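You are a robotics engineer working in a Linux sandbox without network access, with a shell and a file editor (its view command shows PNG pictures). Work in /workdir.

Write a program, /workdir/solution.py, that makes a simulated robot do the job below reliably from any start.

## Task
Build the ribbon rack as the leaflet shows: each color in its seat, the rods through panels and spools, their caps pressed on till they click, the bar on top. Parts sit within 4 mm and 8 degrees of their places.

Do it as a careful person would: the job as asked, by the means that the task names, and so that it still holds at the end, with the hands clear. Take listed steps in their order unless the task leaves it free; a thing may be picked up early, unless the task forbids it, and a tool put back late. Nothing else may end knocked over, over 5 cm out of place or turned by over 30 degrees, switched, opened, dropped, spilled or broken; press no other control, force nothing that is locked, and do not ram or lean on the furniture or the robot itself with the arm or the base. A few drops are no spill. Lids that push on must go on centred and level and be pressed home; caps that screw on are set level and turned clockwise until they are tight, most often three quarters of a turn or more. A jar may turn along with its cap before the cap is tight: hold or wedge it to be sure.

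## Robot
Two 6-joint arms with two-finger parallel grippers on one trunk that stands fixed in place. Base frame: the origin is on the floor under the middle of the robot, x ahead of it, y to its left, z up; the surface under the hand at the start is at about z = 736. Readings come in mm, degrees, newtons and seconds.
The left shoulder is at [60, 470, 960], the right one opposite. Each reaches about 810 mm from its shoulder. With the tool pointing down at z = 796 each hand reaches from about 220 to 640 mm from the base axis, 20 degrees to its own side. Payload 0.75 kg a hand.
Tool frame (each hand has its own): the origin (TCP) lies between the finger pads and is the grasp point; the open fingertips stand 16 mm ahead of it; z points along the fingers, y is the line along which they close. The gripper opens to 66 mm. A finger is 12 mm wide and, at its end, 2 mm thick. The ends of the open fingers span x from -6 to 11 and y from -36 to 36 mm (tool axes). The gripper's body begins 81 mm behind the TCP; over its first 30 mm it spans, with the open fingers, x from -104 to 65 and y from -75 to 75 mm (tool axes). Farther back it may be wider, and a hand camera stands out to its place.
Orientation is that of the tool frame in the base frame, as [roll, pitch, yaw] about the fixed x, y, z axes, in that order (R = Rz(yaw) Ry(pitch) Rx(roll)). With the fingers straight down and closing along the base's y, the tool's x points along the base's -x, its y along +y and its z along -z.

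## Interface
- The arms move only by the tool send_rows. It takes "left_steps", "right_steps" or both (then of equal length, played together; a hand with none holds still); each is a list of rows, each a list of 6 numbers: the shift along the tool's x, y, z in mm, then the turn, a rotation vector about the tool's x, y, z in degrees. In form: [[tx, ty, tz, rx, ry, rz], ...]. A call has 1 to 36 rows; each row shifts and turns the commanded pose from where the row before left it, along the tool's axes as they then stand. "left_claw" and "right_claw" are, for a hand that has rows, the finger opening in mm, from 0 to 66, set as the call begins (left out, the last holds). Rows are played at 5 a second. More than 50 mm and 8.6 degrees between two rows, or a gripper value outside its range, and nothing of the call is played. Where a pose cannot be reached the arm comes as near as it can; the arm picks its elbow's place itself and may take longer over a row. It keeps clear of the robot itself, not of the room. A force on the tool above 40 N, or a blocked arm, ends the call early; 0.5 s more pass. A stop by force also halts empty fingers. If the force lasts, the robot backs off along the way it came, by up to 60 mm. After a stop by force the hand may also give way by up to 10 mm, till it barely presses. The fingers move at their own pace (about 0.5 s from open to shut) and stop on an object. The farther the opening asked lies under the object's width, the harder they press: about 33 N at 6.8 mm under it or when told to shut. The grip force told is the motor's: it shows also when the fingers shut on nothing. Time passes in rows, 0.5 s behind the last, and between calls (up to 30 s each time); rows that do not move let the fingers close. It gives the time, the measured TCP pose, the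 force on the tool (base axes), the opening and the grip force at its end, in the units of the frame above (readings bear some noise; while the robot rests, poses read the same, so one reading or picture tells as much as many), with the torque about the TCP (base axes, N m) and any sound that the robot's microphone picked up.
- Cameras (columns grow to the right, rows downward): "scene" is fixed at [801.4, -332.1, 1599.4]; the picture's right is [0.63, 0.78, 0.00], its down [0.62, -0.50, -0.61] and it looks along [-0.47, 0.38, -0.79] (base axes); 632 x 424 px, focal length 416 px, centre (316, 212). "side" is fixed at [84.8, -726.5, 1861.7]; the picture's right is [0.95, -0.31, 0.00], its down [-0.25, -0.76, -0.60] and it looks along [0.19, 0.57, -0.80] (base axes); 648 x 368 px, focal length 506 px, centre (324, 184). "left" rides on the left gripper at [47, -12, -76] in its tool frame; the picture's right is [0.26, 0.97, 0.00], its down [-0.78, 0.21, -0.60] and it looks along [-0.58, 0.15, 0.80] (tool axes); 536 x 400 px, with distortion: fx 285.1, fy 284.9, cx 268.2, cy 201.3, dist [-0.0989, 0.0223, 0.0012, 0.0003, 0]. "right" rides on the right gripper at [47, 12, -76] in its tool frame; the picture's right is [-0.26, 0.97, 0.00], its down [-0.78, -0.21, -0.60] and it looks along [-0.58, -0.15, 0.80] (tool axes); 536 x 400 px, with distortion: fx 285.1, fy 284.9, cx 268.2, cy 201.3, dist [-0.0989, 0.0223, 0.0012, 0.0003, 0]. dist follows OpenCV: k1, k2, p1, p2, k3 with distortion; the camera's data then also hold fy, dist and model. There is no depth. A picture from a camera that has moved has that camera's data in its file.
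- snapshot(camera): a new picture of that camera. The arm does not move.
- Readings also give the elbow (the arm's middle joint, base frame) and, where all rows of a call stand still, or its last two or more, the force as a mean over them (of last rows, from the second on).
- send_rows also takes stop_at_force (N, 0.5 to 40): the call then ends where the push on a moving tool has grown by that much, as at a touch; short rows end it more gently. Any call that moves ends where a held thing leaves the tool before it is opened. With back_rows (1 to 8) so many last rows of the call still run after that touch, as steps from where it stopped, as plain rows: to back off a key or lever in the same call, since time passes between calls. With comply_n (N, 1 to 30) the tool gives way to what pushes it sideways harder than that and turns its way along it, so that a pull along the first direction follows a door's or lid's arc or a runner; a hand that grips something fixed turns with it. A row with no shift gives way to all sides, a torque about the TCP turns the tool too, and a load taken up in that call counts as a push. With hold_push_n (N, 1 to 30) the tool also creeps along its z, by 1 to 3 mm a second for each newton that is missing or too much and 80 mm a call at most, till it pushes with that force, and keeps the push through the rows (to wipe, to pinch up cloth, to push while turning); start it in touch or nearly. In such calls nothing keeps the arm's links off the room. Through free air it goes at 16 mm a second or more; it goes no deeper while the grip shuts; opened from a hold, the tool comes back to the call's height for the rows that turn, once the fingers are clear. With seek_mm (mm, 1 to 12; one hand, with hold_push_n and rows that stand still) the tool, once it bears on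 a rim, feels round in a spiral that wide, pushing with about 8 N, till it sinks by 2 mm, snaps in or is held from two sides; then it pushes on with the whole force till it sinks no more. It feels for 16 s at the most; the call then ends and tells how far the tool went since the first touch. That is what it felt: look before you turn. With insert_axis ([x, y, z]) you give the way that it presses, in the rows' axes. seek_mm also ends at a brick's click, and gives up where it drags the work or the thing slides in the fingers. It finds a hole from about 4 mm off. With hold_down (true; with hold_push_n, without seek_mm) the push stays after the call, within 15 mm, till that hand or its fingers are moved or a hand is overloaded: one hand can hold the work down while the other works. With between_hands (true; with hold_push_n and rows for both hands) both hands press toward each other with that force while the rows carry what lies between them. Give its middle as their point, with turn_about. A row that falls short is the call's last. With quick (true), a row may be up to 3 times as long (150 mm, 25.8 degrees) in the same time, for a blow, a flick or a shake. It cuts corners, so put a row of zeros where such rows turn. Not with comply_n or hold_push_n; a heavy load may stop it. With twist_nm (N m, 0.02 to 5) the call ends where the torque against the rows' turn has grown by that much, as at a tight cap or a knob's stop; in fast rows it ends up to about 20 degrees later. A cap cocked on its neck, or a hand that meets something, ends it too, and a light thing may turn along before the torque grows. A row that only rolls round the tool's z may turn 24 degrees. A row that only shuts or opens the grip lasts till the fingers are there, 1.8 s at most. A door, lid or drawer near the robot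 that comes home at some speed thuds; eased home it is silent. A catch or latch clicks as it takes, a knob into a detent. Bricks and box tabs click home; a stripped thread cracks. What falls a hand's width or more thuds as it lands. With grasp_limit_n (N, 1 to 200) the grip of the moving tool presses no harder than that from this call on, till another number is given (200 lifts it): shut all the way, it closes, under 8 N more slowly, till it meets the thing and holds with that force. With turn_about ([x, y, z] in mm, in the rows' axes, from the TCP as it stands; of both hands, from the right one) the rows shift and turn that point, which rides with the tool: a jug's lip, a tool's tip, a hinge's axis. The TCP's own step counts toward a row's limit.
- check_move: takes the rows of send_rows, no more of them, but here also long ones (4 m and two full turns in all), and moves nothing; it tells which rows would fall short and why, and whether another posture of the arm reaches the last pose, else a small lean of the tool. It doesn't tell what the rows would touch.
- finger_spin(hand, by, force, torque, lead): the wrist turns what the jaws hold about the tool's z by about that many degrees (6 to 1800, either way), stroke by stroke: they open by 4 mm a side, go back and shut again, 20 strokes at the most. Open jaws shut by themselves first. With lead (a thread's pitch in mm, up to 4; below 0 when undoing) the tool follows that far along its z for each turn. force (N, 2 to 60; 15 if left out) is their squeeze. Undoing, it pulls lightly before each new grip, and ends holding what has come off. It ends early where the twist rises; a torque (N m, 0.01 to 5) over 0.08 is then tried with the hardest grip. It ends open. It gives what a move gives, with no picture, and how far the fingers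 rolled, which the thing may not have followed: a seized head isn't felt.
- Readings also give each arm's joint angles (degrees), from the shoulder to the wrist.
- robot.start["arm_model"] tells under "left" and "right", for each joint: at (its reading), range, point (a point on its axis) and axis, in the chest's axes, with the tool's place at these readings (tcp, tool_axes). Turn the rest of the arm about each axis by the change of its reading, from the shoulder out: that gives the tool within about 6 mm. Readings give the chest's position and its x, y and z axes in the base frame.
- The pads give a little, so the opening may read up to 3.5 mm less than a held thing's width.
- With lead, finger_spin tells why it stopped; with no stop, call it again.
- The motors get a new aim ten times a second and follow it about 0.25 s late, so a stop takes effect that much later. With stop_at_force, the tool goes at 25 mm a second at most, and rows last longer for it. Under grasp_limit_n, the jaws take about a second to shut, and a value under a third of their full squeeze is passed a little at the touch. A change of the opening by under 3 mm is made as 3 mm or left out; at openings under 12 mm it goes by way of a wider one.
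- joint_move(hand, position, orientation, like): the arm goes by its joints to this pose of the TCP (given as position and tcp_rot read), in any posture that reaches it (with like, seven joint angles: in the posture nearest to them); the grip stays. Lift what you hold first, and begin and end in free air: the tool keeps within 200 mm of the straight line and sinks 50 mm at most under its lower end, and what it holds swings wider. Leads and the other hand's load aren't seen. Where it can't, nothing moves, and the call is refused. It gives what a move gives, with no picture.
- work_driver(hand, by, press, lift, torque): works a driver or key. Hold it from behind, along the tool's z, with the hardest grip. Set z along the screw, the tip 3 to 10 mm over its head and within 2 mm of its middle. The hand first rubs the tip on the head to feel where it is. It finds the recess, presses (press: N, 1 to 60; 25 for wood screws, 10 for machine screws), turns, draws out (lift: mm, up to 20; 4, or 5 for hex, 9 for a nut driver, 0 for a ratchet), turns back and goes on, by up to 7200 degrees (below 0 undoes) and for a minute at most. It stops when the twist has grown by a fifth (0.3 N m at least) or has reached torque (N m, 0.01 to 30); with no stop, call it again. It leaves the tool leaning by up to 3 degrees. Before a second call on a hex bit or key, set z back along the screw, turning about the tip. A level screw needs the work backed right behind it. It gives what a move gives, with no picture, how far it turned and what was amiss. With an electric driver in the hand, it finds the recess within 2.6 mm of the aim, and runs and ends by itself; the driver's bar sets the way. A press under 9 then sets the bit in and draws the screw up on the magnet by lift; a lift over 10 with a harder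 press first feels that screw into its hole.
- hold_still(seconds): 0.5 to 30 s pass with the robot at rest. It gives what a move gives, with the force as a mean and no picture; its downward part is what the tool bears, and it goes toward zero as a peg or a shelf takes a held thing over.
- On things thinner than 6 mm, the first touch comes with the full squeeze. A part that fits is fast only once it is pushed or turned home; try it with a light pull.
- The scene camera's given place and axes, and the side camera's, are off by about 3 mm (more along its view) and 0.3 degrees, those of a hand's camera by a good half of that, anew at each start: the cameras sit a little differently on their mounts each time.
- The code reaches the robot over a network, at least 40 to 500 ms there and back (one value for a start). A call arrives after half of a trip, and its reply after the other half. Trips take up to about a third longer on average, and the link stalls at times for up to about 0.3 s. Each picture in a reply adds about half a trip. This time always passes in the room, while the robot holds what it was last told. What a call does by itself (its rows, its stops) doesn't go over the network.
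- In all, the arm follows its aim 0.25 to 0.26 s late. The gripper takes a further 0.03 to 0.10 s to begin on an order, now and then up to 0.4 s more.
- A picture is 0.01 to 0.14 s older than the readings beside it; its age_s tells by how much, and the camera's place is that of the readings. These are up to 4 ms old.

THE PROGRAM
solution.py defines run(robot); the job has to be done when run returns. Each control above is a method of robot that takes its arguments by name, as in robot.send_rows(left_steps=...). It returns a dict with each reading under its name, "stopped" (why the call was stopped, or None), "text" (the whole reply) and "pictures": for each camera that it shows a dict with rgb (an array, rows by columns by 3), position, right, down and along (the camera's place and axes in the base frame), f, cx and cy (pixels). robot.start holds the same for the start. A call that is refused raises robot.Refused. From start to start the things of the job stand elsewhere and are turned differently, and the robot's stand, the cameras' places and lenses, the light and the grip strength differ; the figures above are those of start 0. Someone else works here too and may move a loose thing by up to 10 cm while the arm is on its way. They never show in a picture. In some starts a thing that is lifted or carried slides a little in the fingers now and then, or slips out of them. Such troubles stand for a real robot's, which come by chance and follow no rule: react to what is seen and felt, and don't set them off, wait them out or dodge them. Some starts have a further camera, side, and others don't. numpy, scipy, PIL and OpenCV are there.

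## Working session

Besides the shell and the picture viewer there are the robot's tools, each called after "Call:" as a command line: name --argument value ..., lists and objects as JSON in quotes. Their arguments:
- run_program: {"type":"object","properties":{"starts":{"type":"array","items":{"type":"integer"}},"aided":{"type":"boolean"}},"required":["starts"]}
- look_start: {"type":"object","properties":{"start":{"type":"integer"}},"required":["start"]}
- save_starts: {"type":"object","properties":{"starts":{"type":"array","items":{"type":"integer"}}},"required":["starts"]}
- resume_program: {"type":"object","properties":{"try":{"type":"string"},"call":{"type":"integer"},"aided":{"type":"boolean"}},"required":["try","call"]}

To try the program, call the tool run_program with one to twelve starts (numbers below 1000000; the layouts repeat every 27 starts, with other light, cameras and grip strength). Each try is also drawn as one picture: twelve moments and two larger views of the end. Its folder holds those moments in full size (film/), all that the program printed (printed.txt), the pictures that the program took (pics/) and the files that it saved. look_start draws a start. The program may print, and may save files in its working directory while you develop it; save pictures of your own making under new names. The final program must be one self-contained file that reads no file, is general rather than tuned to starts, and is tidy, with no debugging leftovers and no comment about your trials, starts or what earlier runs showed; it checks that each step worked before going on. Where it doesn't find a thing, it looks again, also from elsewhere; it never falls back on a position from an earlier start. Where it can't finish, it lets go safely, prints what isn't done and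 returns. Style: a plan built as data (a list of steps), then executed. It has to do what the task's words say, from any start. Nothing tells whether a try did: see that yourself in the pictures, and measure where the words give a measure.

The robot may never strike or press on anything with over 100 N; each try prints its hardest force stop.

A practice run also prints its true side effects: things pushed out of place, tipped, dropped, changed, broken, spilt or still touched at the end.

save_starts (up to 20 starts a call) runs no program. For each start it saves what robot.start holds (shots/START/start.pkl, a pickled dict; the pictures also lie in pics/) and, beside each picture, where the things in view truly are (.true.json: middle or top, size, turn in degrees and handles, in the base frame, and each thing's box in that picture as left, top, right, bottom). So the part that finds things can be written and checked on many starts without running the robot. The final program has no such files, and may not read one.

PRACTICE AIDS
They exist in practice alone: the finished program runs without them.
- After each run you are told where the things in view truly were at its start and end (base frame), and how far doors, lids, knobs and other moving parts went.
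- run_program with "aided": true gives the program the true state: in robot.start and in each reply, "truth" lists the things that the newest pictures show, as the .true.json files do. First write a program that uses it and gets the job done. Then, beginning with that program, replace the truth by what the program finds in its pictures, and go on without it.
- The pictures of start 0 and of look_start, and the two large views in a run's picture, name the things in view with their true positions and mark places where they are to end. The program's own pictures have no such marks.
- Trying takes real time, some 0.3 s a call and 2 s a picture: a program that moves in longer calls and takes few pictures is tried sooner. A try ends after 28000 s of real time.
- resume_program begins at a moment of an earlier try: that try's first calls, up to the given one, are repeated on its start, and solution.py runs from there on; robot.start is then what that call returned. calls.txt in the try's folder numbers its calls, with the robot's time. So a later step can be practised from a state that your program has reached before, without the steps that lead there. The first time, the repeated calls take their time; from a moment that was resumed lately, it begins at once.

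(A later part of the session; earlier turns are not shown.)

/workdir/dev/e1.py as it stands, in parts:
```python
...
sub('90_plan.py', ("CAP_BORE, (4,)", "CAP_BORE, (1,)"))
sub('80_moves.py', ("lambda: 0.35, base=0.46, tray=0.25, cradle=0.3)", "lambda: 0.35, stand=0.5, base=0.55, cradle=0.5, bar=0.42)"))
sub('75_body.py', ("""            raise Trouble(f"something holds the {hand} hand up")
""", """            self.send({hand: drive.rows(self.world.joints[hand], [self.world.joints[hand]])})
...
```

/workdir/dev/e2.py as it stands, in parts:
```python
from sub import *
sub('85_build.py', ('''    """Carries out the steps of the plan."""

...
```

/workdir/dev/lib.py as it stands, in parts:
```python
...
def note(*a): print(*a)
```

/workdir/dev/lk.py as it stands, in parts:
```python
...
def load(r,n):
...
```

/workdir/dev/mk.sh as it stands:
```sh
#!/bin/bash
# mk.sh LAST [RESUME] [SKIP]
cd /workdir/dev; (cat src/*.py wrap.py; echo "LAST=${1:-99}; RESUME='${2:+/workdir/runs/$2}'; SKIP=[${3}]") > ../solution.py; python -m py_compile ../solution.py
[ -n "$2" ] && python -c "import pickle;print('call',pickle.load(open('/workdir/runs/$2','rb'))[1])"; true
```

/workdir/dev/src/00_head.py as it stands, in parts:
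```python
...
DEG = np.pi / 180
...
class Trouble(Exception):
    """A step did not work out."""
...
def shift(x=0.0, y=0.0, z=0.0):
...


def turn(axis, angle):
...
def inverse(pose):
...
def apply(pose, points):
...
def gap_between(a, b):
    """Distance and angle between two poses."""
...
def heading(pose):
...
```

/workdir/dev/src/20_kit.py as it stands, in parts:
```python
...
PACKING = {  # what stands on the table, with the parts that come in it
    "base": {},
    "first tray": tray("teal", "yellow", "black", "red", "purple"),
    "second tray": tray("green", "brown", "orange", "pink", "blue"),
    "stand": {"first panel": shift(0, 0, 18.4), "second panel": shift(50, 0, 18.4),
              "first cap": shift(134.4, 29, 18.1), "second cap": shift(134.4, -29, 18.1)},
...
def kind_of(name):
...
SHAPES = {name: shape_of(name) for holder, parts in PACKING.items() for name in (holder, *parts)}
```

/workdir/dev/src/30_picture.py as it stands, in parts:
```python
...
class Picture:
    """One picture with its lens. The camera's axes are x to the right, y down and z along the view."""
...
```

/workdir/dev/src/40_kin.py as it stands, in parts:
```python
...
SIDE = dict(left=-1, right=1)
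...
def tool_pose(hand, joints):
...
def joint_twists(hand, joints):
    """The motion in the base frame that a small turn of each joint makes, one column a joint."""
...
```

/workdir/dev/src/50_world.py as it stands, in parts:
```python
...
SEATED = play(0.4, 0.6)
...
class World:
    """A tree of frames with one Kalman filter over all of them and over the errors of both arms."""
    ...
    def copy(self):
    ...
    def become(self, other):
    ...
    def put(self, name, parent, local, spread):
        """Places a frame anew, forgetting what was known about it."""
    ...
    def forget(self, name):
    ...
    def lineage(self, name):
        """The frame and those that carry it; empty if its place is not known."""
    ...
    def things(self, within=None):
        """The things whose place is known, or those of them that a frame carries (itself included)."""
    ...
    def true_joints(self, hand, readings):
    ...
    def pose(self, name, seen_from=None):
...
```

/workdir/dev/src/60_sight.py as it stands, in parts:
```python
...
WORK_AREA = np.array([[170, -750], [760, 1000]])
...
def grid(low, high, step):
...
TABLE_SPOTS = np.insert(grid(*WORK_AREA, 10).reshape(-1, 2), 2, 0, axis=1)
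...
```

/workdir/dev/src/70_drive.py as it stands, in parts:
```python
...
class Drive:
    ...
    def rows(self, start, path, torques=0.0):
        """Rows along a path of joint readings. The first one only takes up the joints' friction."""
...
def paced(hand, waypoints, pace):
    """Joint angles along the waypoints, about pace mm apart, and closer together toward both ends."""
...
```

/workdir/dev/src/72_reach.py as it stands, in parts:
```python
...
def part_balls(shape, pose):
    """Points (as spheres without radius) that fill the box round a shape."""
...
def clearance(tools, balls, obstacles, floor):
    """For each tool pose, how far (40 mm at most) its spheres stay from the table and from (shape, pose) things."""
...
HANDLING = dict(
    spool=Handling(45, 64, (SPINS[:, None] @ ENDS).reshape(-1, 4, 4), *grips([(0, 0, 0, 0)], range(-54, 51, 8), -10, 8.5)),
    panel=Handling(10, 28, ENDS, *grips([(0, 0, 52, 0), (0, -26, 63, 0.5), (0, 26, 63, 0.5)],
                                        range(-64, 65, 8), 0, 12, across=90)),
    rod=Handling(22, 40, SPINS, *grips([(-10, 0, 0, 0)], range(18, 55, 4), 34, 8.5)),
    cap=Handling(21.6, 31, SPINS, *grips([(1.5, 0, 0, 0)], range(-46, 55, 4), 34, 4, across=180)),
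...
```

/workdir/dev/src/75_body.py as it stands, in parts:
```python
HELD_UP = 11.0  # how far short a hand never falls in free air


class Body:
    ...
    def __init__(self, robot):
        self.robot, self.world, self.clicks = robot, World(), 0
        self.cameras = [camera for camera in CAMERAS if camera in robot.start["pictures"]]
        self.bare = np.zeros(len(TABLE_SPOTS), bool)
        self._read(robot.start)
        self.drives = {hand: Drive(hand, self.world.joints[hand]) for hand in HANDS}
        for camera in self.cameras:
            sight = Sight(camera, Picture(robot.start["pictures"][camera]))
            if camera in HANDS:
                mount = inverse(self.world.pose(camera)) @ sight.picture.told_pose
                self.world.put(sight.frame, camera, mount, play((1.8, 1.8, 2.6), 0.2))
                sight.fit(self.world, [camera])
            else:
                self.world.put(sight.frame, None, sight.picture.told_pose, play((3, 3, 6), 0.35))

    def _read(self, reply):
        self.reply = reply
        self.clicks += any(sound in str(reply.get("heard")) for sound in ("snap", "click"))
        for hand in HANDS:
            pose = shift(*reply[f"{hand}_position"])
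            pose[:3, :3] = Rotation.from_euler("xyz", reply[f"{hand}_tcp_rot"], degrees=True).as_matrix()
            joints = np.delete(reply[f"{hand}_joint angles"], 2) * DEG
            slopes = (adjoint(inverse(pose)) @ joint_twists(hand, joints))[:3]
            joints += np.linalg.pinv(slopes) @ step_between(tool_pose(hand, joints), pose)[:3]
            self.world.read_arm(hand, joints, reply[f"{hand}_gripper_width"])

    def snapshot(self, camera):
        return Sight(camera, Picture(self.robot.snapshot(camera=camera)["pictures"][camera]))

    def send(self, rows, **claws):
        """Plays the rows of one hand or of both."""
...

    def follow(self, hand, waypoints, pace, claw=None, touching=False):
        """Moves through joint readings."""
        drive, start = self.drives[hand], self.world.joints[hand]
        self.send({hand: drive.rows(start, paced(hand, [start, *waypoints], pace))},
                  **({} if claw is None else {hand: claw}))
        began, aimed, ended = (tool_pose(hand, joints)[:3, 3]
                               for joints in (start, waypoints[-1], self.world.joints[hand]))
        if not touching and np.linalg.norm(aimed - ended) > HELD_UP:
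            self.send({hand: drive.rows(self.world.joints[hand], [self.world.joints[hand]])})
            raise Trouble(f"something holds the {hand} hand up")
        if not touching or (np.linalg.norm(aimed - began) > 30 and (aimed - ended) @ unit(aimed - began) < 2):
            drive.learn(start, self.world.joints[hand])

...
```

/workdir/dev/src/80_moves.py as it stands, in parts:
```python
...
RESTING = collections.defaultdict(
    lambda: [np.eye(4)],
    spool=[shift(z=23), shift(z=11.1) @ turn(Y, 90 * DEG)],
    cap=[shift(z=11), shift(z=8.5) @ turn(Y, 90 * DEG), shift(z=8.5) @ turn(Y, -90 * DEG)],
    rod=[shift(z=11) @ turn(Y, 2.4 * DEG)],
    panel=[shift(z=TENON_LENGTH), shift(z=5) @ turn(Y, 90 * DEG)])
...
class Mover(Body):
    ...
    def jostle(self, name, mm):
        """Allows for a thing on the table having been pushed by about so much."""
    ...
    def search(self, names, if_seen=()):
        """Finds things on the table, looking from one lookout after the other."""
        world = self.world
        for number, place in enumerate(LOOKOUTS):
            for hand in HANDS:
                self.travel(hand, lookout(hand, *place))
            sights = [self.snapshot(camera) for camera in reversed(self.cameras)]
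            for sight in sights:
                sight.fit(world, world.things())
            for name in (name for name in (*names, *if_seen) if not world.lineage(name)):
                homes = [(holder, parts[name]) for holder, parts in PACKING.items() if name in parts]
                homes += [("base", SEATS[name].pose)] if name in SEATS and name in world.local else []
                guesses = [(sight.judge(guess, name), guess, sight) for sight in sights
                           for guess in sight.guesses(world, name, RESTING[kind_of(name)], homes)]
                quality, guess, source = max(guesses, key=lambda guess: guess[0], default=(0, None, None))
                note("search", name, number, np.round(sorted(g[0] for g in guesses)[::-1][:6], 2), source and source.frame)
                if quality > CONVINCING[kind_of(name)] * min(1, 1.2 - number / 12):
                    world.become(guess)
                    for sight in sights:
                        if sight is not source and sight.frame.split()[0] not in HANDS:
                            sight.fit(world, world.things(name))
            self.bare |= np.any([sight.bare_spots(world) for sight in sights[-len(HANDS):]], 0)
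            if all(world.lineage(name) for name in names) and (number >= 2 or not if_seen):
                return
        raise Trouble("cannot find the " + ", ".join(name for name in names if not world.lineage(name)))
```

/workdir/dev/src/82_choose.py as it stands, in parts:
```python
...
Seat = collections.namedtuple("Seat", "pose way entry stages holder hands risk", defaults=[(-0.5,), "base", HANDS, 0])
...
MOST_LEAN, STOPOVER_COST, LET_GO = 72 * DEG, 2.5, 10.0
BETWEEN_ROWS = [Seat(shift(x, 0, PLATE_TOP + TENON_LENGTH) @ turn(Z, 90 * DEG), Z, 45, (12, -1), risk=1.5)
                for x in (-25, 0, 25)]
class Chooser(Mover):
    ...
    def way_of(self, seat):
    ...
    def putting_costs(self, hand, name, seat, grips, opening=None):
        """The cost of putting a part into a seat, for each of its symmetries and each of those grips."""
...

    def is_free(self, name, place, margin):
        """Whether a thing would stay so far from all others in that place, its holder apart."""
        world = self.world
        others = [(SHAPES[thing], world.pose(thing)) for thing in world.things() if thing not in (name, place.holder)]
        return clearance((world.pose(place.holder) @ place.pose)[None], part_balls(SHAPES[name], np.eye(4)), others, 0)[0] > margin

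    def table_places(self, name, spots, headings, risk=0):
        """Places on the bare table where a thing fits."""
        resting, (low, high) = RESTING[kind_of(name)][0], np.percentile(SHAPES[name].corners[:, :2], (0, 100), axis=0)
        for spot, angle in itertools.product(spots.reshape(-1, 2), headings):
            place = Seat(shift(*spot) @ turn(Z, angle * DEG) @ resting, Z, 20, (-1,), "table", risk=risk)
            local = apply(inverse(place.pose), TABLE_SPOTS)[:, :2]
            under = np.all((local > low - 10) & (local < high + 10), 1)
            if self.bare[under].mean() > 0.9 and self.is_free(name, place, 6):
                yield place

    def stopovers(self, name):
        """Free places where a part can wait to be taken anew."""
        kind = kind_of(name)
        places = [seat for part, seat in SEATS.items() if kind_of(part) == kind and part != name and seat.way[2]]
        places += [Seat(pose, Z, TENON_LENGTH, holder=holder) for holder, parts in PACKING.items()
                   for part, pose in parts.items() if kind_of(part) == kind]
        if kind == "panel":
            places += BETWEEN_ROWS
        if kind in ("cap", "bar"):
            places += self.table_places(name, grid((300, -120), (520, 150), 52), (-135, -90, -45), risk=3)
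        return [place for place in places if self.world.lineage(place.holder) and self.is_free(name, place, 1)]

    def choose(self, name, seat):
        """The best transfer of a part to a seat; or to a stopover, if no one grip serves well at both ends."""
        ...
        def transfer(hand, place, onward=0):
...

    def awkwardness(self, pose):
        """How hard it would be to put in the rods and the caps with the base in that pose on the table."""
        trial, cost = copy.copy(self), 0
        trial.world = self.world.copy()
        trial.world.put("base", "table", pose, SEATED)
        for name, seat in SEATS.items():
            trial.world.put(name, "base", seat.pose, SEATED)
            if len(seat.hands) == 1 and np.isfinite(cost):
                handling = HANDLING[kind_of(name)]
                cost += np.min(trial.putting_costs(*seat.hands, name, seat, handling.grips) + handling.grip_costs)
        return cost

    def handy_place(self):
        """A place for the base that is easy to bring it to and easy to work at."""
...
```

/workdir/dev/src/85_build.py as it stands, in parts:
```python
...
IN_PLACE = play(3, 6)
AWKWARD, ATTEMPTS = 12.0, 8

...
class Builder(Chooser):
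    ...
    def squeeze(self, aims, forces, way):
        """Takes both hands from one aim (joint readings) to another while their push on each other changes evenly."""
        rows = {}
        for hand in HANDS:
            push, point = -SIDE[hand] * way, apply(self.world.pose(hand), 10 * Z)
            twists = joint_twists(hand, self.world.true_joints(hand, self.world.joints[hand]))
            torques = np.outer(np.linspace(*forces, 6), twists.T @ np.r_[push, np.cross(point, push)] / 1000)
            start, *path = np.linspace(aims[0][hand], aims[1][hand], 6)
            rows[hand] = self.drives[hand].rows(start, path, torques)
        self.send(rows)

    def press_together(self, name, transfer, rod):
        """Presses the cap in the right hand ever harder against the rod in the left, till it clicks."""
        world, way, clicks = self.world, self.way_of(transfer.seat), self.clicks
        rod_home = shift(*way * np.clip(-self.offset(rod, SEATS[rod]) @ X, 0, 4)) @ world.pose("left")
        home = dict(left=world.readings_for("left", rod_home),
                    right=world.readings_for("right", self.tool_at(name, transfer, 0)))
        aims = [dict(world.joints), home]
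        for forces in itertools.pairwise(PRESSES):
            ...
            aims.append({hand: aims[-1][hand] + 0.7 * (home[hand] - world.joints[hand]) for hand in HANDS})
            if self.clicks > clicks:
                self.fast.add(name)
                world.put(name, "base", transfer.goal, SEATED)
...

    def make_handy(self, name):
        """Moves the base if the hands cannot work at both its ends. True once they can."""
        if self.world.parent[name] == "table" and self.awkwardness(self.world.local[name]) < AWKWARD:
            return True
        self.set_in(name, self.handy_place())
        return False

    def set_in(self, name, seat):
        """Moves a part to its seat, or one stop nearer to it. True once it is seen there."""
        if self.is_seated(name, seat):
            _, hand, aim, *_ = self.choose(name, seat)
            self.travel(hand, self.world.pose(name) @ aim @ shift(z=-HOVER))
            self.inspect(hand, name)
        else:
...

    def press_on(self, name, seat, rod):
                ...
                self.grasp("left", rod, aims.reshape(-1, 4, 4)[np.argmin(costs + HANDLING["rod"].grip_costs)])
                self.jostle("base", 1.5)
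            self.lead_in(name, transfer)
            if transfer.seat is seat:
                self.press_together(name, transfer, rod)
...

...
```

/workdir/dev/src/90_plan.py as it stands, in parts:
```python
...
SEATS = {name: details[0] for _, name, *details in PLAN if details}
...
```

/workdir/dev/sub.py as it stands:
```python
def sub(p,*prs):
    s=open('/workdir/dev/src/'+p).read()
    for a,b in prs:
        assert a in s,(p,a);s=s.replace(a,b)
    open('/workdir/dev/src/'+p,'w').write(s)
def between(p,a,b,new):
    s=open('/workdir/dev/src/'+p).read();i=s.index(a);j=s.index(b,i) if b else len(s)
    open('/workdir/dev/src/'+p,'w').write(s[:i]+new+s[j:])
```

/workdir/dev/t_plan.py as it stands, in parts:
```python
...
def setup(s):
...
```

```bash
cd /workdir/dev && cat > e3.py <<'EOF'
from sub import *
sub('75_body.py', ("self.robot, self.world, self.clicks = robot, World(), 0", "self.robot, self.world, self.clicked = robot, World(), False"),
('''    def _read(self, reply):
        self.reply = reply
        self.clicks += any(sound in str(reply.get("heard")) for sound in ("snap", "click"))
''', '''    def _listen(self, reply):
        self.clicked |= any(sound in str(reply.get("heard")) for sound in ("snap", "click"))
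        return reply

    def _read(self, reply):
        self.reply = self._listen(reply)
'''),
('Picture(self.robot.snapshot(camera=camera)["pictures"][camera])', 'Picture(self._listen(self.robot.snapshot(camera=camera))["pictures"][camera])'))
sub('85_build.py', ("world, way, clicks = self.world, self.way_of(transfer.seat), self.clicks", "world, way = self.world, self.way_of(transfer.seat)"),
("            if self.clicks > clicks:\n", "            if self.clicked:\n"),
('''                self.jostle("base", 1.5)
            self.lead_in''', '''                self.jostle("base", 1.5)
            self.clicked = False
            self.lead_in'''))
EOF
PYTHONPATH=. python e3.py && ./mk.sh 99 && grep -n clicks src/*.py; cat > t_hp.py <<'EOF'
from t_plan import *
import lib
for s in map(int,sys.argv[1:]):
    b,w=setup(s);t=time.time()
    places = list(b.table_places("base", grid((340, -100), (530, 230), 12), range(-114, -65, 8)))
    print(s,w.pose('base')[:2,3].astype(int),int(heading(w.pose('base'))/DEG),len(places),'%.1fs'%(time.time()-t),flush=True)
    for n in PACKING:
        if w.lineage(n): print('   ',n,w.pose(n)[:2,3].astype(int),int(heading(w.pose(n))/DEG))
    t=time.time()
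    try:
        p=b.handy_place(); print(p.pose[:2,3],heading(p.pose)/DEG,b.awkwardness(p.pose),b.choose('base',p)[:2],'%.1fs'%(time.time()-t))
    except Trouble as e: print(e,'%.1fs'%(time.time()-t))
EOF
export OMP_NUM_THREADS=1 OPENBLAS_NUM_THREADS=1; timeout 550 python t_hp.py 3 16 28
```

```text
src/85_build.py:204:        """Presses the cap in the right hand ever harder against the rod in the left, till it clicks."""
3 [381 440] -81 0 5.6s
    base [381 440] -81
    first tray [245 379] -78
    second tray [326  45] -93
    stand [534  62] -107
    cradle [509 550] -86
    bar [498 232] -85
there is no better place for the base 5.5s
16 [465 114] -167 774 5.0s
    base [465 114] -167
    first tray [256 284] -78
    second tray [ 356 -114] -66
    stand [ 510 -128] -58
    cradle [479 455] -77
    bar [592 156] -78
[472. 116.] -106.0 2.326454582992299 (np.float64(0.3098412341390339), 'left') 111.0s
28 [472 460] -80 706 5.2s
    base [472 460] -80
    first tray [279 579] -70
    second tray [400 189] -93
    stand [543 290] -58
    cradle [393 829] -68
    bar [592 542] -95
[496.  32.] -106.0 2.4714460247269563 (np.float64(1.172971591993451), 'left') 120.3s
```

```bash
cd /workdir/dev && ls ../shots/3/pics ../shots/28/pics; PYTHONPATH=.:$PYTHONPATH python - <<'EOF'
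import cv2,numpy as np,glob
ims=[cv2.resize(cv2.imread(glob.glob('/workdir/shots/%d/pics/*scene.png'%s)[0]),None,fx=1.3,fy=1.3) for s in (3,30,57,84)]
cv2.imwrite('/workdir/v/a.png',np.vstack([np.hstack(ims[:2]),np.hstack(ims[2:])]))
EOF
```

```text
../shots/28/pics:
000_left.json
000_left.png
000_left.true.json
000_right.json
000_right.png
000_right.true.json
000_scene.json
000_scene.png
000_scene.true.json
000_side.json
000_side.png
000_side.true.json

../shots/3/pics:
000_left.json
000_left.png
000_left.true.json
000_right.json
000_right.png
000_right.true.json
000_scene.json
000_scene.png
000_scene.true.json
000_side.json
000_side.png
000_side.true.json
```

View /workdir/v/a.png

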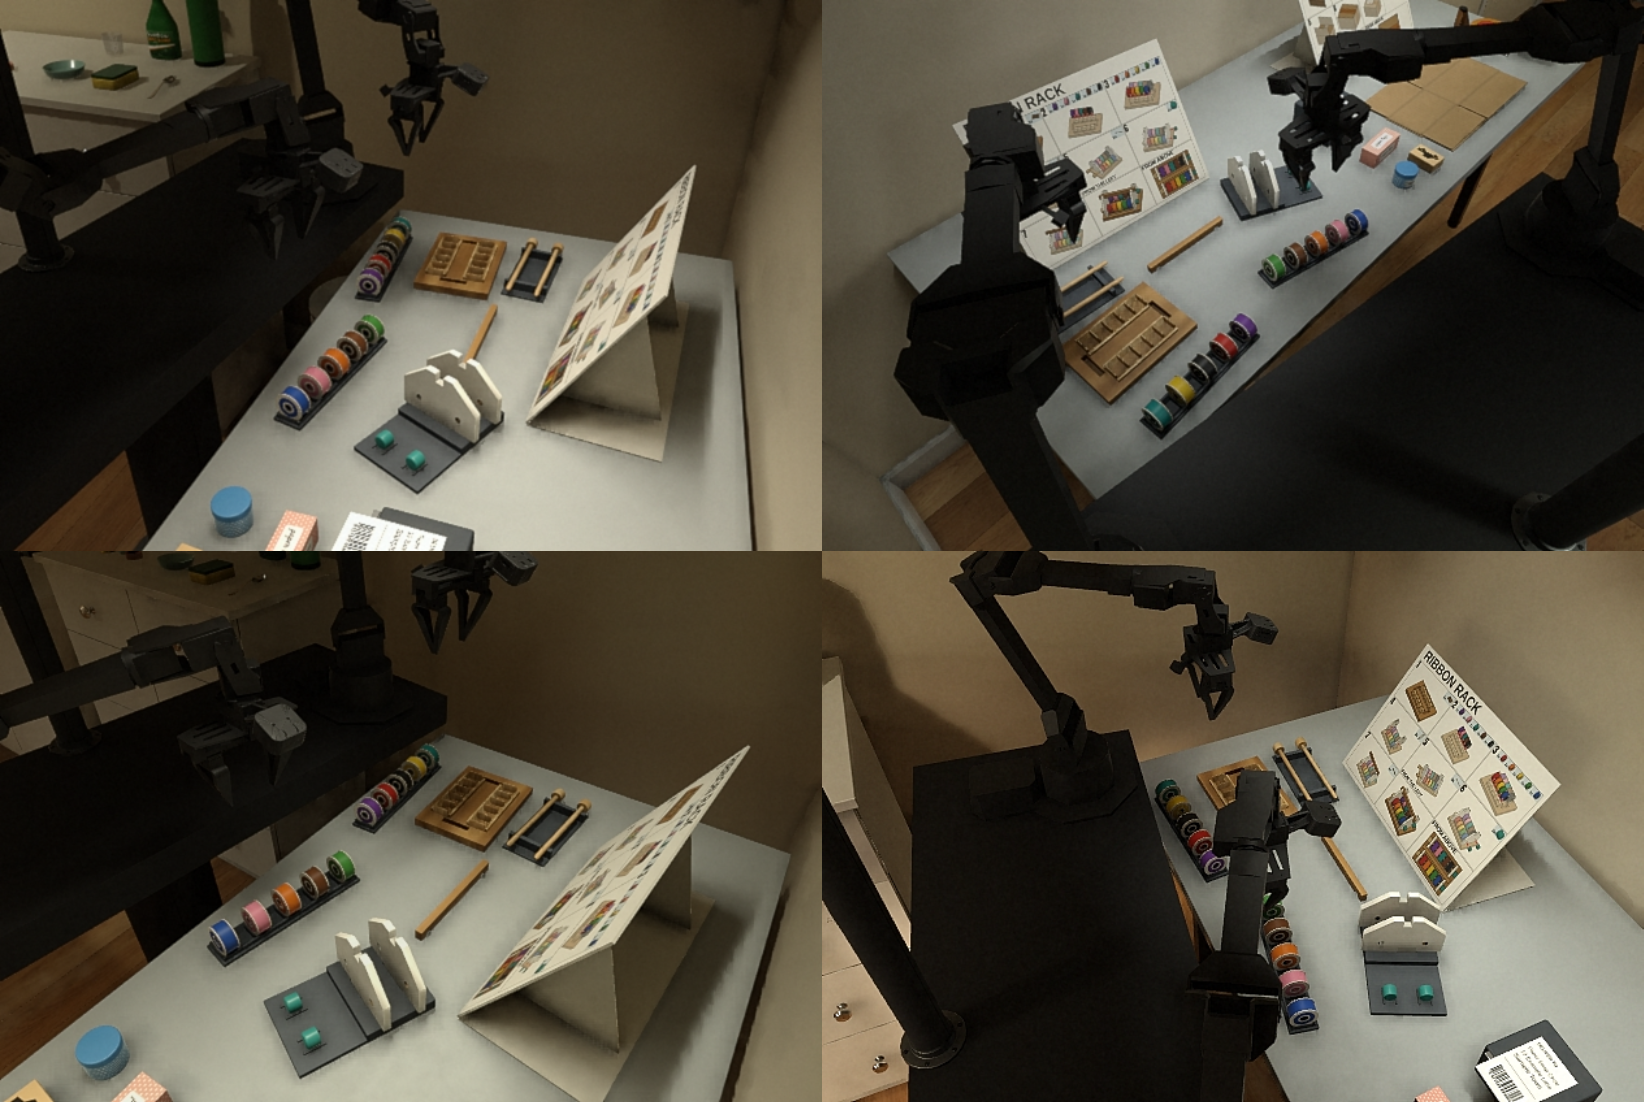

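```bash
cd /workdir/dev && cat > t_hp2.py <<'EOF'
from t_plan import *
import lib
s=int(sys.argv[1])
b,w=setup(s);t=time.time()
for h in (-114,-106,-98,-90,-82):
    print('heading',h)
    for y in range(360,220,-20):
        o=[]
        for x in range(340,441,12):
            p=list(b.table_places("base",np.array([x,y]),[h]))
            o.append('%6.1f'%b.awkwardness(p[0].pose) if p else '     .')
        print(y,''.join(o))
EOF
export OMP_NUM_THREADS=1 OPENBLAS_NUM_THREADS=1; timeout 550 python t_hp2.py 3; python - <<'EOF'
import json,glob
for s in (3,30,57,84,16,43,70,97,1,28,55,82):
    T={}
    for f in glob.glob('/workdir/shots/%d/pics/*.true.json'%s):
        d=json.load(open(f))
        for t in (d if isinstance(d,list) else d.get('things',d)):
            T[t['name']]=t
    print(s,[(k,{a:v[a] for a in v if a in('middle','top','turn')}) for k,v in T.items() if 'base' in k])
EOF
```

```text
heading -114
360      .     .     .     .     .     .     .     .     .
340      .     .     .     .     .     .     .     .     .
320      .     .     .     .     .     .     .     .     .
300      .     .     .     .   inf     .     .     .     .
280      .     .     .     .     .     .     .     .     .
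260      .     .     .     .     .     .     .     .     .
240      .     .     .     .     .     .     .     .     .
heading -106
360      .     .     .     .     .     .     .     .     .
340      .     .     .     .     .     .     .     .     .
320      .     .     .     .     .     .     .     .     .
300      .     .     .     .   inf     .     .     .     .
280      .     .     .     .  13.1     .     .     .     .
260      .     .     .     .     .     .     .     .     .
240      .     .     .     .     .     .     .     .     .
heading -98
360      .     .     .     .     .     .     .     .     .
340      .     .     .     .   inf     .     .     .     .
320      .     .     .   inf   inf     .     .     .     .
300      .     .     .   inf   inf     .     .     .     .
280      .     .     .  12.7  16.0   inf     .     .     .
260      .     .     .     .     .     .     .     .     .
240      .     .     .     .     .     .     .     .     .
heading -90
360      .     .     .   inf   inf     .     .     .     .
340      .     .     .   inf   inf   inf     .     .     .
320      .     .     .   inf   inf   inf     .     .     .
300      .     .     .   inf   inf   inf     .     .     .
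280      .     .     .   inf   inf   inf     .     .     .
260      .     .     .     .     .     .     .     .     .
240      .     .     .     .     .     .     .     .     .
heading -82
360      .     .   inf   inf   inf     .     .     .     .
340      .     .   inf   inf   inf   inf     .     .     .
320      .     .   inf   inf   inf   inf     .     .     .
300      .     .     .   inf   inf   inf     .     .     .
280      .     .     .     .     .     .     .     .     .
260      .     .     .     .     .     .     .     .     .
240      .     .     .     .     .     .     .     .     .
3 [('oak rack base', {})]
30 [('oak rack base', {})]
57 [('oak rack base', {})]
84 [('oak rack base', {})]
16 [('oak rack base', {})]
43 [('oak rack base', {})]
70 [('oak rack base', {})]
97 [('oak rack base', {})]
1 [('oak rack base', {})]
28 [('oak rack base', {})]
55 [('oak rack base', {})]
82 [('oak rack base', {})]
```

```bash
cd /workdir/dev && grep -n "TABLE_SPOTS\|def grid\|def in_work_area" -A2 src/60_sight.py src/30_picture.py | head -50; cat > t_hp3.py <<'EOF'
from t_plan import *
b,w=setup(0)
for n in list(PACKING):
    if n!='base': w.forget(n)
for h in (-140,-125,-110,-95,-80):
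    print('heading',h)
    for y in range(300,-201,-60):
        print('%4d'%y,''.join('%6.1f'%b.awkwardness(shift(x,y)@turn(Z,h*DEG)) for x in range(320,561,40)))
EOF
export OMP_NUM_THREADS=1 OPENBLAS_NUM_THREADS=1; timeout 550 python t_hp3.py
```

```text
src/60_sight.py:8:def in_work_area(points):
src/60_sight.py-9-    return np.all((points[..., :2] > WORK_AREA[0]) & (points[..., :2] < WORK_AREA[1]), -1)
src/60_sight.py-10-
--
src/60_sight.py:12:def grid(low, high, step):
src/60_sight.py-13-    return np.stack(np.meshgrid(np.arange(low[0], high[0], step), np.arange(low[1], high[1], step)), -1)
src/60_sight.py-14-
--
src/60_sight.py:16:TABLE_SPOTS = np.insert(grid(*WORK_AREA, 10).reshape(-1, 2), 2, 0, axis=1)
src/60_sight.py-17-
src/60_sight.py-18-
--
src/60_sight.py:160:        """Which of TABLE_SPOTS look like the bare table."""
src/60_sight.py:161:        pixels = self.picture.project(apply(world.pose("table", self.frame), TABLE_SPOTS))
src/60_sight.py-162-        column, row = np.clip(pixels + 0.5, 0, self.picture.size - 1).astype(int).T
src/60_sight.py-163-        return self.picture.shows(pixels) & (cv2.blur(self._likeness(world)[TABLE], (5, 5))[row, column] > 0.6)
heading -140
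 300    inf   inf   inf   inf   inf   inf   inf
 240    inf   inf   inf   inf   inf   inf   inf
 180    inf   inf   inf   inf   inf   inf   inf
 120    inf   inf   inf   inf   inf   inf   inf
  60    inf   inf   inf   inf   inf   inf   inf
   0    inf   inf   inf   inf   inf   inf   inf
 -60    inf   inf   inf   inf   inf   inf   inf
-120    inf   inf   inf   inf   inf   inf   inf
-180    inf   inf   inf   inf   inf   inf   inf
heading -125
 300    inf   inf   inf   inf   inf   inf   inf
 240    inf   3.4   5.8  15.1   inf   inf   inf
 180    inf   3.1   3.2   7.8   inf   inf   inf
 120    inf   3.4   3.3   6.2   inf   inf   inf
  60    inf   3.5   3.5   4.9   inf   inf   inf
   0    inf   3.6   3.6   5.5   inf   inf   inf
 -60    inf   3.7   3.8   7.0   inf   inf   inf
-120    inf   4.1   4.8  11.8   inf   inf   inf
-180    inf   6.9   inf   inf   inf   inf   inf
heading -110
 300   13.3  16.3   inf   inf   inf   inf   inf
 240    3.1   2.8   3.9   7.6  17.8   inf   inf
 180    3.1   2.6   2.4   2.4   3.3   7.6   inf
 120    3.2   2.7   2.5   2.4   2.5   3.1   8.7
  60    3.3   2.9   2.7   2.5   2.5   3.0   4.9
   0    3.3   3.0   2.7   2.6   2.7   2.9   5.5
 -60    3.3   3.0   2.9   2.8   3.1   4.7  13.0
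-120    3.3   3.1   3.0   3.2   6.1   inf   inf
-180    3.5   3.4   5.3  10.1   inf   inf   inf
heading -95
 300   11.5   inf   inf   inf   inf   inf   inf
 240    2.8   3.3   5.5  11.6   inf   inf   inf
 180    2.6   2.5   2.5   2.8   4.7  11.5   inf
 120    2.8   2.6   2.5   2.4   2.5   2.8   6.4
  60    2.9   2.8   2.6   2.5   2.4   2.4   2.8
   0    3.0   2.8   2.7   2.6   2.5   2.5   2.7
 -60    3.0   2.8   2.7   2.6   2.6   2.7   4.2
-120    3.0   2.8   2.7   2.7   2.9   5.8   inf
-180    2.9   2.8   3.0   4.5  10.5   inf   inf
heading -80
 300    inf   inf   inf   inf   inf   inf   inf
 240    3.7   5.6  10.9   inf   inf   inf   inf
 180    3.0   2.9   3.0   4.5  10.3   inf   inf
 120    3.2   2.9   2.8   2.8   3.3   5.8   inf
  60    3.3   3.0   2.8   2.7   2.7   2.8   4.3
   0    3.4   3.0   2.8   2.7   2.6   2.6   2.9
 -60    3.3   3.0   2.8   2.6   2.5   2.5   2.9
-120    3.2   2.8   2.7   2.6   2.6   3.1   6.9
-180    3.2   2.8   2.8   3.2   5.3   inf   inf
```

```bash
cd /workdir/dev && cat > e4.py <<'EOF'
from sub import *
sub('75_body.py', ('''HELD_UP = 11.0  # how far short a hand never falls in free air
''', '''HELD_UP = 11.0  # how far short a hand never falls in free air
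BASE_WEIGHT = 3.0  # the other parts are too light to matter
'''),
('''    def follow(self''', '''    def torques(self, hand, readings, force):
        """The joints' torques in N m by which the fingertips exert a force."""
        joints = self.world.true_joints(hand, readings)
        moment = np.cross(apply(tool_pose(hand, joints), 10 * Z), force)
        return joint_twists(hand, joints).T @ np.r_[force, moment] / 1000

    def follow(self'''),
('''        self.send({hand: drive.rows(start, paced(hand, [start, *waypoints], pace))},
                  **({} if claw is None else {hand: claw}))
''', '''        path, load = paced(hand, [start, *waypoints], pace), BASE_WEIGHT * Z * ("base" in self.world.things(hand))
        self.send({hand: drive.rows(start, path, [self.torques(hand, joints, load) for joints in (start, *path)])},
                  **({} if claw is None else {hand: claw}))
'''))
sub('85_build.py', ('''            push, point = -SIDE[hand] * way, apply(self.world.pose(hand), 10 * Z)
            twists = joint_twists(hand, self.world.true_joints(hand, self.world.joints[hand]))
            torques = np.outer(np.linspace(*forces, 6), twists.T @ np.r_[push, np.cross(point, push)] / 1000)
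''', '''            torques = np.outer(np.linspace(*forces, 6), self.torques(hand, self.world.joints[hand], -SIDE[hand] * way))
'''))
between('85_build.py', "    def make_handy(", "    def set_in(", '''    def make_handy(self, name):
        """Moves the base if the hands cannot work at both its ends; first the bar, if that makes room for it."""
        if self.world.parent[name] == "table" and self.awkwardness(self.world.local[name]) < AWKWARD:
            return True
        place = self.world.parent["bar"] == "table" and self.handy_place()
        if not place:
            name, place = "bar", self.spare_place()
        self.set_in(name, place)
        self.world.forget(name)
        return False

''')
sub('60_sight.py', ('''TABLE_SPOTS = np.insert(grid(*WORK_AREA, 10).reshape(-1, 2), 2, 0, axis=1)
''', '''TABLE_SPOTS = np.insert(grid(*WORK_AREA, 10).reshape(-1, 2), 2, 0, axis=1)


def spots_under(name, pose):
    """Which of TABLE_SPOTS lie under a thing in that pose on the table, or next to it."""
    corners, spots = SHAPES[name].corners[:, :2], apply(inverse(pose), TABLE_SPOTS)[:, :2]
    return np.all((spots > corners.min(0) - 10) & (spots < corners.max(0) + 10), 1)
'''))
sub('80_moves.py', ('''                    world.become(guess)
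''', '''                    world.become(guess)
                    self.bare |= (name in PACKING) & spots_under(name, world.pose(name, "table"))
'''))
sub('75_body.py', ("len(TABLE_SPOTS), bool)\n", "len(TABLE_SPOTS), bool)  # where nothing unknown stands\n"))
between('82_choose.py', "    def is_free(", "    def stopovers(", '''    def is_free(self, name, place, margin):
        """Whether a thing would stay so far from all others in that place, its holder apart."""
        world, balls = self.world, part_balls(SHAPES[name], place.pose)
        others = [(SHAPES[thing], world.pose(thing)) for thing in world.things() if thing not in (name, place.holder)]
        return clearance(world.pose(place.holder)[None], balls, others, 0)[0] > margin

    def table_places(self, name, spots, headings, risk=0):
        """Places on the bare table where a thing fits."""
        for spot, angle in itertools.product(np.reshape(spots, (-1, 2)), headings):
            pose = shift(*spot) @ turn(Z, angle * DEG) @ RESTING[kind_of(name)][0]
            place = Seat(pose, Z, 20, (-1,), "table", risk=risk)
            if self.bare[spots_under(name, pose)].mean() > 0.9 and self.is_free(name, place, 8):
                yield place

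''')
between('82_choose.py', "    def awkwardness(", None, '''    def imagined(self):
        """A copy to try things out on."""
        trial = copy.copy(self)
        trial.world = self.world.copy()
        return trial

    def awkwardness(self, pose):
        """How hard it would be to put in the rods and the caps with the base in that pose on the table."""
        trial, cost = self.imagined(), 0
        trial.world.put("base", "table", pose, SEATED)
        for name, seat in SEATS.items():
            trial.world.put(name, "base", seat.pose, SEATED)
            if len(seat.hands) == 1 and np.isfinite(cost):
                handling = HANDLING[kind_of(name)]
                cost += np.min(trial.putting_costs(*seat.hands, name, seat, handling.grips) + handling.grip_costs)
        return cost

    def handy_place(self):
        """A free place for the base that is easy to bring it to and easy to work at, or None."""
        spots = sorted(grid((340, -150), (530, 290), 12).reshape(-1, 2),
                       key=lambda spot: np.linalg.norm((spot - HANDY_SPOT) / (2, 3)))
        places = [(self.awkwardness(place.pose) + self.choose("base", place).cost, place)
                  for place in itertools.islice(self.table_places("base", spots, (-98, -110, -86)), 30)]
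        cost, place = min(places, key=lambda place: place[0], default=(np.inf, None))
        note("handy", cost, place and place.pose[:2, 3], place and heading(place.pose) / DEG)
        return place if cost < 0.7 * AWKWARD else None

    def spare_place(self):
        """A place for the bar that leaves a handy one for the base."""
        trial = self.imagined()
        trial.world.forget("bar")
        wanted = trial.handy_place()
        places = [place for place in self.stopovers("bar") if wanted and gap_between(wanted.pose, place.pose)[0] > 220]
        if not places:
            raise Trouble("there is no room for the base within reach of both hands")
        return min(places, key=lambda place: self.choose("bar", place).cost)


''')
sub('82_choose.py', ("BETWEEN_ROWS = [", "AWKWARD, HANDY_SPOT = 12.0, (420, 90)\nBETWEEN_ROWS = ["))
sub('85_build.py', ("AWKWARD, ATTEMPTS = 12.0, 8", "ATTEMPTS = 8"))
EOF
PYTHONPATH=. python e4.py && ./mk.sh 99 && cat > t_hp.py <<'EOF'
from t_plan import *
import lib
for s in map(int,sys.argv[1:]):
    b,w=setup(s);t=time.time()
    p=b.handy_place()
    if not p:
        q=b.spare_place(); print('bar to',q.pose[:2,3],heading(q.pose)/DEG,b.choose('bar',q)[:2]); w.put('bar','table',q.pose,SEATED); p=b.handy_place()
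    print(s,p.pose[:2,3],heading(p.pose)/DEG,b.awkwardness(p.pose),b.choose('base',p)[:2],'%.1fs'%(time.time()-t))
EOF
export OMP_NUM_THREADS=1 OPENBLAS_NUM_THREADS=1; timeout 550 python t_hp.py 3 30 57 84 16 28 82
```

```text
handy 13.73317627839455 [388. 282.] -110.0
handy 7.041644460622443 [436. 210.] -86.0
bar to [404. -16.] -90.0 (np.float64(1.1447807684094284), 'left')
handy 7.041644460622443 [436. 210.] -86.0
3 [436. 210.] -86.0 6.860927653527849 (np.float64(0.1807168070945945), 'left') 19.1s
handy 2.5286193719074315 [412. 138.] -98.0
30 [412. 138.] -98.0 2.4109475048693096 (np.float64(0.11767186703812166), 'left') 6.6s
handy 13.154283528486047 [388. 282.] -110.0
handy 6.786955927925981 [436. 210.] -86.0
bar to [404. -16.] -90.0 (np.float64(1.1444591788940321), 'left')
handy 6.786955927925981 [436. 210.] -86.0
57 [436. 210.] -86.0 6.605949195079463 (np.float64(0.1810067328465185), 'left') 18.1s
handy 14.648332982902142 [388. 282.] -110.0
handy 7.446620533750775 [436. 210.] -86.0
bar to [404. -16.] -90.0 (np.float64(1.1452652816614992), 'left')
handy 7.446620533750775 [436. 210.] -86.0
84 [436. 210.] -86.0 7.266367143194828 (np.float64(0.18025339055594716), 'left') 18.1s
handy 2.5519388848088296 [436. 114.] -98.0
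16 [436. 114.] -98.0 2.399154361531406 (np.float64(0.15278452327742342), 'left') 5.9s
handy 3.2089983667072843 [376. -42.] -98.0
28 [376. -42.] -98.0 2.7599873595526785 (np.float64(0.44901100715460607), 'left') 7.9s
handy 3.2089983667072843 [376. -42.] -98.0
82 [376. -42.] -98.0 2.7599873595526785 (np.float64(0.44901100715460607), 'left') 7.8s
```

```bash
cd /workdir/dev && cat > e5.py <<'EOF'
from sub import *
sub('82_choose.py', ("12.0, (420, 90)", "12.0, (410, 110)"), ("(-98, -110, -86)), 30)", "(-98, -110, -86)), 70)"))
sub('85_build.py', ('''        if self.world.parent[name] == "table" and self.awkwardness(self.world.local[name]) < AWKWARD:
''', '''        bearable = AWKWARD * (1 + self.setbacks)
        if self.world.parent[name] == "table" and self.awkwardness(self.world.local[name]) < bearable:
'''))
EOF
PYTHONPATH=. python e5.py && ./mk.sh 99; export OMP_NUM_THREADS=1 OPENBLAS_NUM_THREADS=1; timeout 550 python t_hp.py 3 16 28; ./mk.sh 0
```

```text
handy 13.73317627839455 [388. 282.] -110.0
handy 7.041644460622443 [436. 210.] -86.0
bar to [404. -16.] -90.0 (np.float64(1.1447807684094284), 'left')
handy 7.041644460622443 [436. 210.] -86.0
3 [436. 210.] -86.0 6.860927653527849 (np.float64(0.1807168070945945), 'left') 26.4s
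handy 2.535598047331081 [436. 138.] -98.0
16 [436. 138.] -98.0 2.3798979042823447 (np.float64(0.15570014304873656), 'left') 13.5s
handy 3.1158581671320427 [352. -42.] -98.0
28 [352. -42.] -98.0 2.841208184758177 (np.float64(0.2746499823738655), 'left') 16.7s
```

Call:
run_program --starts '[3,16,28]' --aided true

```text
start 3: the program ran to its end; ended at 232 s after 72 calls; force stops 0; side effects: rack rail is still touched; picture: runs/024_start3/film.png
truly, at the start (base frame, mm): oak rack base middle [381.0, 440.0, 749.0], turned -81.0 degrees; red ribbon spool middle [256.0, 329.0, 762.0], turned -169.0 degrees; orange ribbon spool middle [327.0, 46.0, 762.0], turned 176.0 degrees; yellow ribbon spool middle [236.0, 431.0, 762.0], turned -169.0 degrees; green ribbon spool middle [334.0, 149.0, 762.0], turned 176.0 degrees; blue ribbon spool middle [320.0, -58.0, 762.0], turned 176.0 degrees; purple ribbon spool middle [266.0, 278.0, 762.0], turned -169.0 degrees; pink ribbon spool middle [323.0, -6.0, 762.0], turned 176.0 degrees; teal ribbon spool middle [226.0, 482.0, 762.0], turned -169.0 degrees; brown ribbon spool middle [330.0, 97.0, 762.0], turned 176.0 degrees; black ribbon spool middle [246.0, 380.0, 762.0], turned -169.0 degrees; white end panel middle [534.0, 63.0, 785.0], turned -107.0 degrees; white end panel middle [520.0, 15.0, 785.0], turned -107.0 degrees; wooden rod middle [489.0, 472.0, 753.0], turned -176.0 degrees; wooden rod middle [541.0, 476.0, 753.0], turned -176.0 degrees; oak tie bar middle [498.0, 232.0, 742.0], turned -85.0 degrees
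truly, at the end (base frame, mm): oak rack base middle [381.0, 440.0, 749.0], turned -81.0 degrees; red ribbon spool middle [256.0, 329.0, 762.0], turned -169.0 degrees; orange ribbon spool middle [327.0, 46.0, 762.0], turned 176.0 degrees; yellow ribbon spool middle [236.0, 431.0, 762.0], turned -169.0 degrees; green ribbon spool middle [334.0, 149.0, 762.0], turned 176.0 degrees; blue ribbon spool middle [320.0, -58.0, 762.0], turned 176.0 degrees; purple ribbon spool middle [266.0, 278.0, 762.0], turned -169.0 degrees; pink ribbon spool middle [323.0, -6.0, 762.0], turned 176.0 degrees; teal ribbon spool middle [226.0, 482.0, 762.0], turned -169.0 degrees; brown ribbon spool middle [330.0, 97.0, 762.0], turned 176.0 degrees; black ribbon spool middle [246.0, 380.0, 762.0], turned -169.0 degrees; white end panel middle [534.0, 63.0, 785.0], turned -107.0 degrees; white end panel middle [520.0, 15.0, 785.0], turned -107.0 degrees; wooden rod middle [489.0, 472.0, 753.0], turned -176.0 degrees; wooden rod middle [541.0, 476.0, 753.0], turned -176.0 degrees; oak tie bar middle [293.0, 208.0, 1038.0], turned 20.0 degrees
Trouble with the base: the base is not where it was
Trouble with the base: there is no room for the base within reach of both hands
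Trouble with the base: there is no room for the base within reach of both hands
Trouble with the base: there is no room for the base within reach of both hands
Trouble with the base: there is no room for the base within reach of both hands
Trouble with the base: there is no room for the base within reach of both hands
Trouble with the base: there is no room for the base within reach of both hands
Trouble with the base: there is no room for the base within reach of both hands
step 0 <run_path>.Trouble: the base is not in its place after 8 attempts

start 16: the program ran to its end; ended at 118 s after 46 calls; force stops 0; side effects: none; picture: runs/024_start16/film.png
truly, at the start (base frame, mm): oak rack base middle [465.0, 114.0, 761.0], turned 13.0 degrees; red ribbon spool middle [267.0, 233.0, 774.0], turned -169.0 degrees; orange ribbon spool middle [357.0, -115.0, 774.0], turned -157.0 degrees; yellow ribbon spool middle [247.0, 335.0, 774.0], turned -169.0 degrees; green ribbon spool middle [316.0, -19.0, 774.0], turned -157.0 degrees; blue ribbon spool middle [397.0, -210.0, 774.0], turned -157.0 degrees; purple ribbon spool middle [277.0, 182.0, 774.0], turned -169.0 degrees; pink ribbon spool middle [377.0, -162.0, 774.0], turned -157.0 degrees; teal ribbon spool middle [237.0, 386.0, 774.0], turned -169.0 degrees; brown ribbon spool middle [336.0, -67.0, 774.0], turned -157.0 degrees; black ribbon spool middle [257.0, 284.0, 774.0], turned -169.0 degrees; white end panel middle [510.0, -129.0, 798.0], turned -58.0 degrees; white end panel middle [537.0, -171.0, 798.0], turned -58.0 degrees; wooden rod middle [471.0, 374.0, 765.0], turned -167.0 degrees; wooden rod middle [522.0, 386.0, 765.0], turned -167.0 degrees; oak tie bar middle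 [592.0, 156.0, 754.0], turned -78.0 degrees
truly, at the end (base frame, mm): oak rack base middle [436.0, 137.0, 761.0], turned -98.0 degrees; red ribbon spool middle [267.0, 233.0, 774.0], turned -169.0 degrees; orange ribbon spool middle [357.0, -115.0, 774.0], turned -157.0 degrees; yellow ribbon spool middle [247.0, 335.0, 774.0], turned -169.0 degrees; green ribbon spool middle [316.0, -19.0, 774.0], turned -157.0 degrees; blue ribbon spool middle [397.0, -210.0, 774.0], turned -157.0 degrees; purple ribbon spool middle [277.0, 182.0, 774.0], turned -169.0 degrees; pink ribbon spool middle [377.0, -162.0, 774.0], turned -157.0 degrees; teal ribbon spool middle [237.0, 386.0, 774.0], turned -169.0 degrees; brown ribbon spool middle [336.0, -67.0, 774.0], turned -157.0 degrees; black ribbon spool middle [257.0, 284.0, 774.0], turned -169.0 degrees; white end panel middle [510.0, -129.0, 798.0], turned -58.0 degrees; white end panel middle [537.0, -171.0, 798.0], turned -58.0 degrees; wooden rod middle [471.0, 374.0, 765.0], turned -167.0 degrees; wooden rod middle [522.0, 386.0, 765.0], turned -167.0 degrees; oak tie bar middle [592.0, 156.0, 754.0], turned -78.0 degrees

start 28: the program ran to its end; ended at 234 s after 105 calls; force stops 0; side effects: none; picture: runs/024_start28/film.png
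truly, at the start (base frame, mm): oak rack base middle [472.0, 460.0, 756.0], turned -80.0 degrees; red ribbon spool middle [297.0, 530.0, 769.0], turned -161.0 degrees; orange ribbon spool middle [401.0, 190.0, 769.0], turned 177.0 degrees; yellow ribbon spool middle [262.0, 628.0, 769.0], turned -161.0 degrees; green ribbon spool middle [407.0, 293.0, 769.0], turned 177.0 degrees; blue ribbon spool middle [394.0, 86.0, 769.0], turned 177.0 degrees; purple ribbon spool middle [314.0, 481.0, 769.0], turned -161.0 degrees; pink ribbon spool middle [397.0, 138.0, 769.0], turned 177.0 degrees; teal ribbon spool middle [245.0, 677.0, 769.0], turned -161.0 degrees; brown ribbon spool middle [404.0, 242.0, 769.0], turned 177.0 degrees; black ribbon spool middle [279.0, 579.0, 769.0], turned -161.0 degrees; white end panel middle [544.0, 291.0, 792.0], turned -58.0 degrees; white end panel middle [570.0, 248.0, 792.0], turned -58.0 degrees; wooden rod middle [398.0, 748.0, 760.0], turned -158.0 degrees; wooden rod middle [446.0, 768.0, 760.0], turned -158.0 degrees; oak tie bar middle [592.0, 542.0, 749.0], turned -95.0 degrees
truly, at the end (base frame, mm): oak rack base middle [476.0, 34.0, 782.0], turned 77.0 degrees; red ribbon spool middle [297.0, 530.0, 769.0], turned -161.0 degrees; orange ribbon spool middle [400.0, 190.0, 769.0], turned 176.0 degrees; yellow ribbon spool middle [262.0, 628.0, 769.0], turned -161.0 degrees; green ribbon spool middle [407.0, 293.0, 769.0], turned -2.0 degrees; blue ribbon spool middle [392.0, 87.0, 770.0], turned -18.0 degrees; purple ribbon spool middle [314.0, 481.0, 769.0], turned -161.0 degrees; pink ribbon spool middle [397.0, 138.0, 769.0], turned 177.0 degrees; teal ribbon spool middle [245.0, 677.0, 769.0], turned -161.0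 degrees; brown ribbon spool middle [404.0, 242.0, 769.0], turned 176.0 degrees; black ribbon spool middle [279.0, 579.0, 769.0], turned -161.0 degrees; white end panel middle [544.0, 291.0, 792.0], turned -58.0 degrees; white end panel middle [570.0, 248.0, 792.0], turned -58.0 degrees; wooden rod middle [398.0, 748.0, 760.0], turned -158.0 degrees; wooden rod middle [446.0, 768.0, 760.0], turned -158.0 degrees; oak tie bar middle [592.0, 542.0, 749.0], turned -95.0 degrees
Trouble with the base: something is in the left hand's way
Trouble with the base: a move was cut short: stopped in row 7 (left hand): the held thing left the tool; the commanded pose is now the measured one
```

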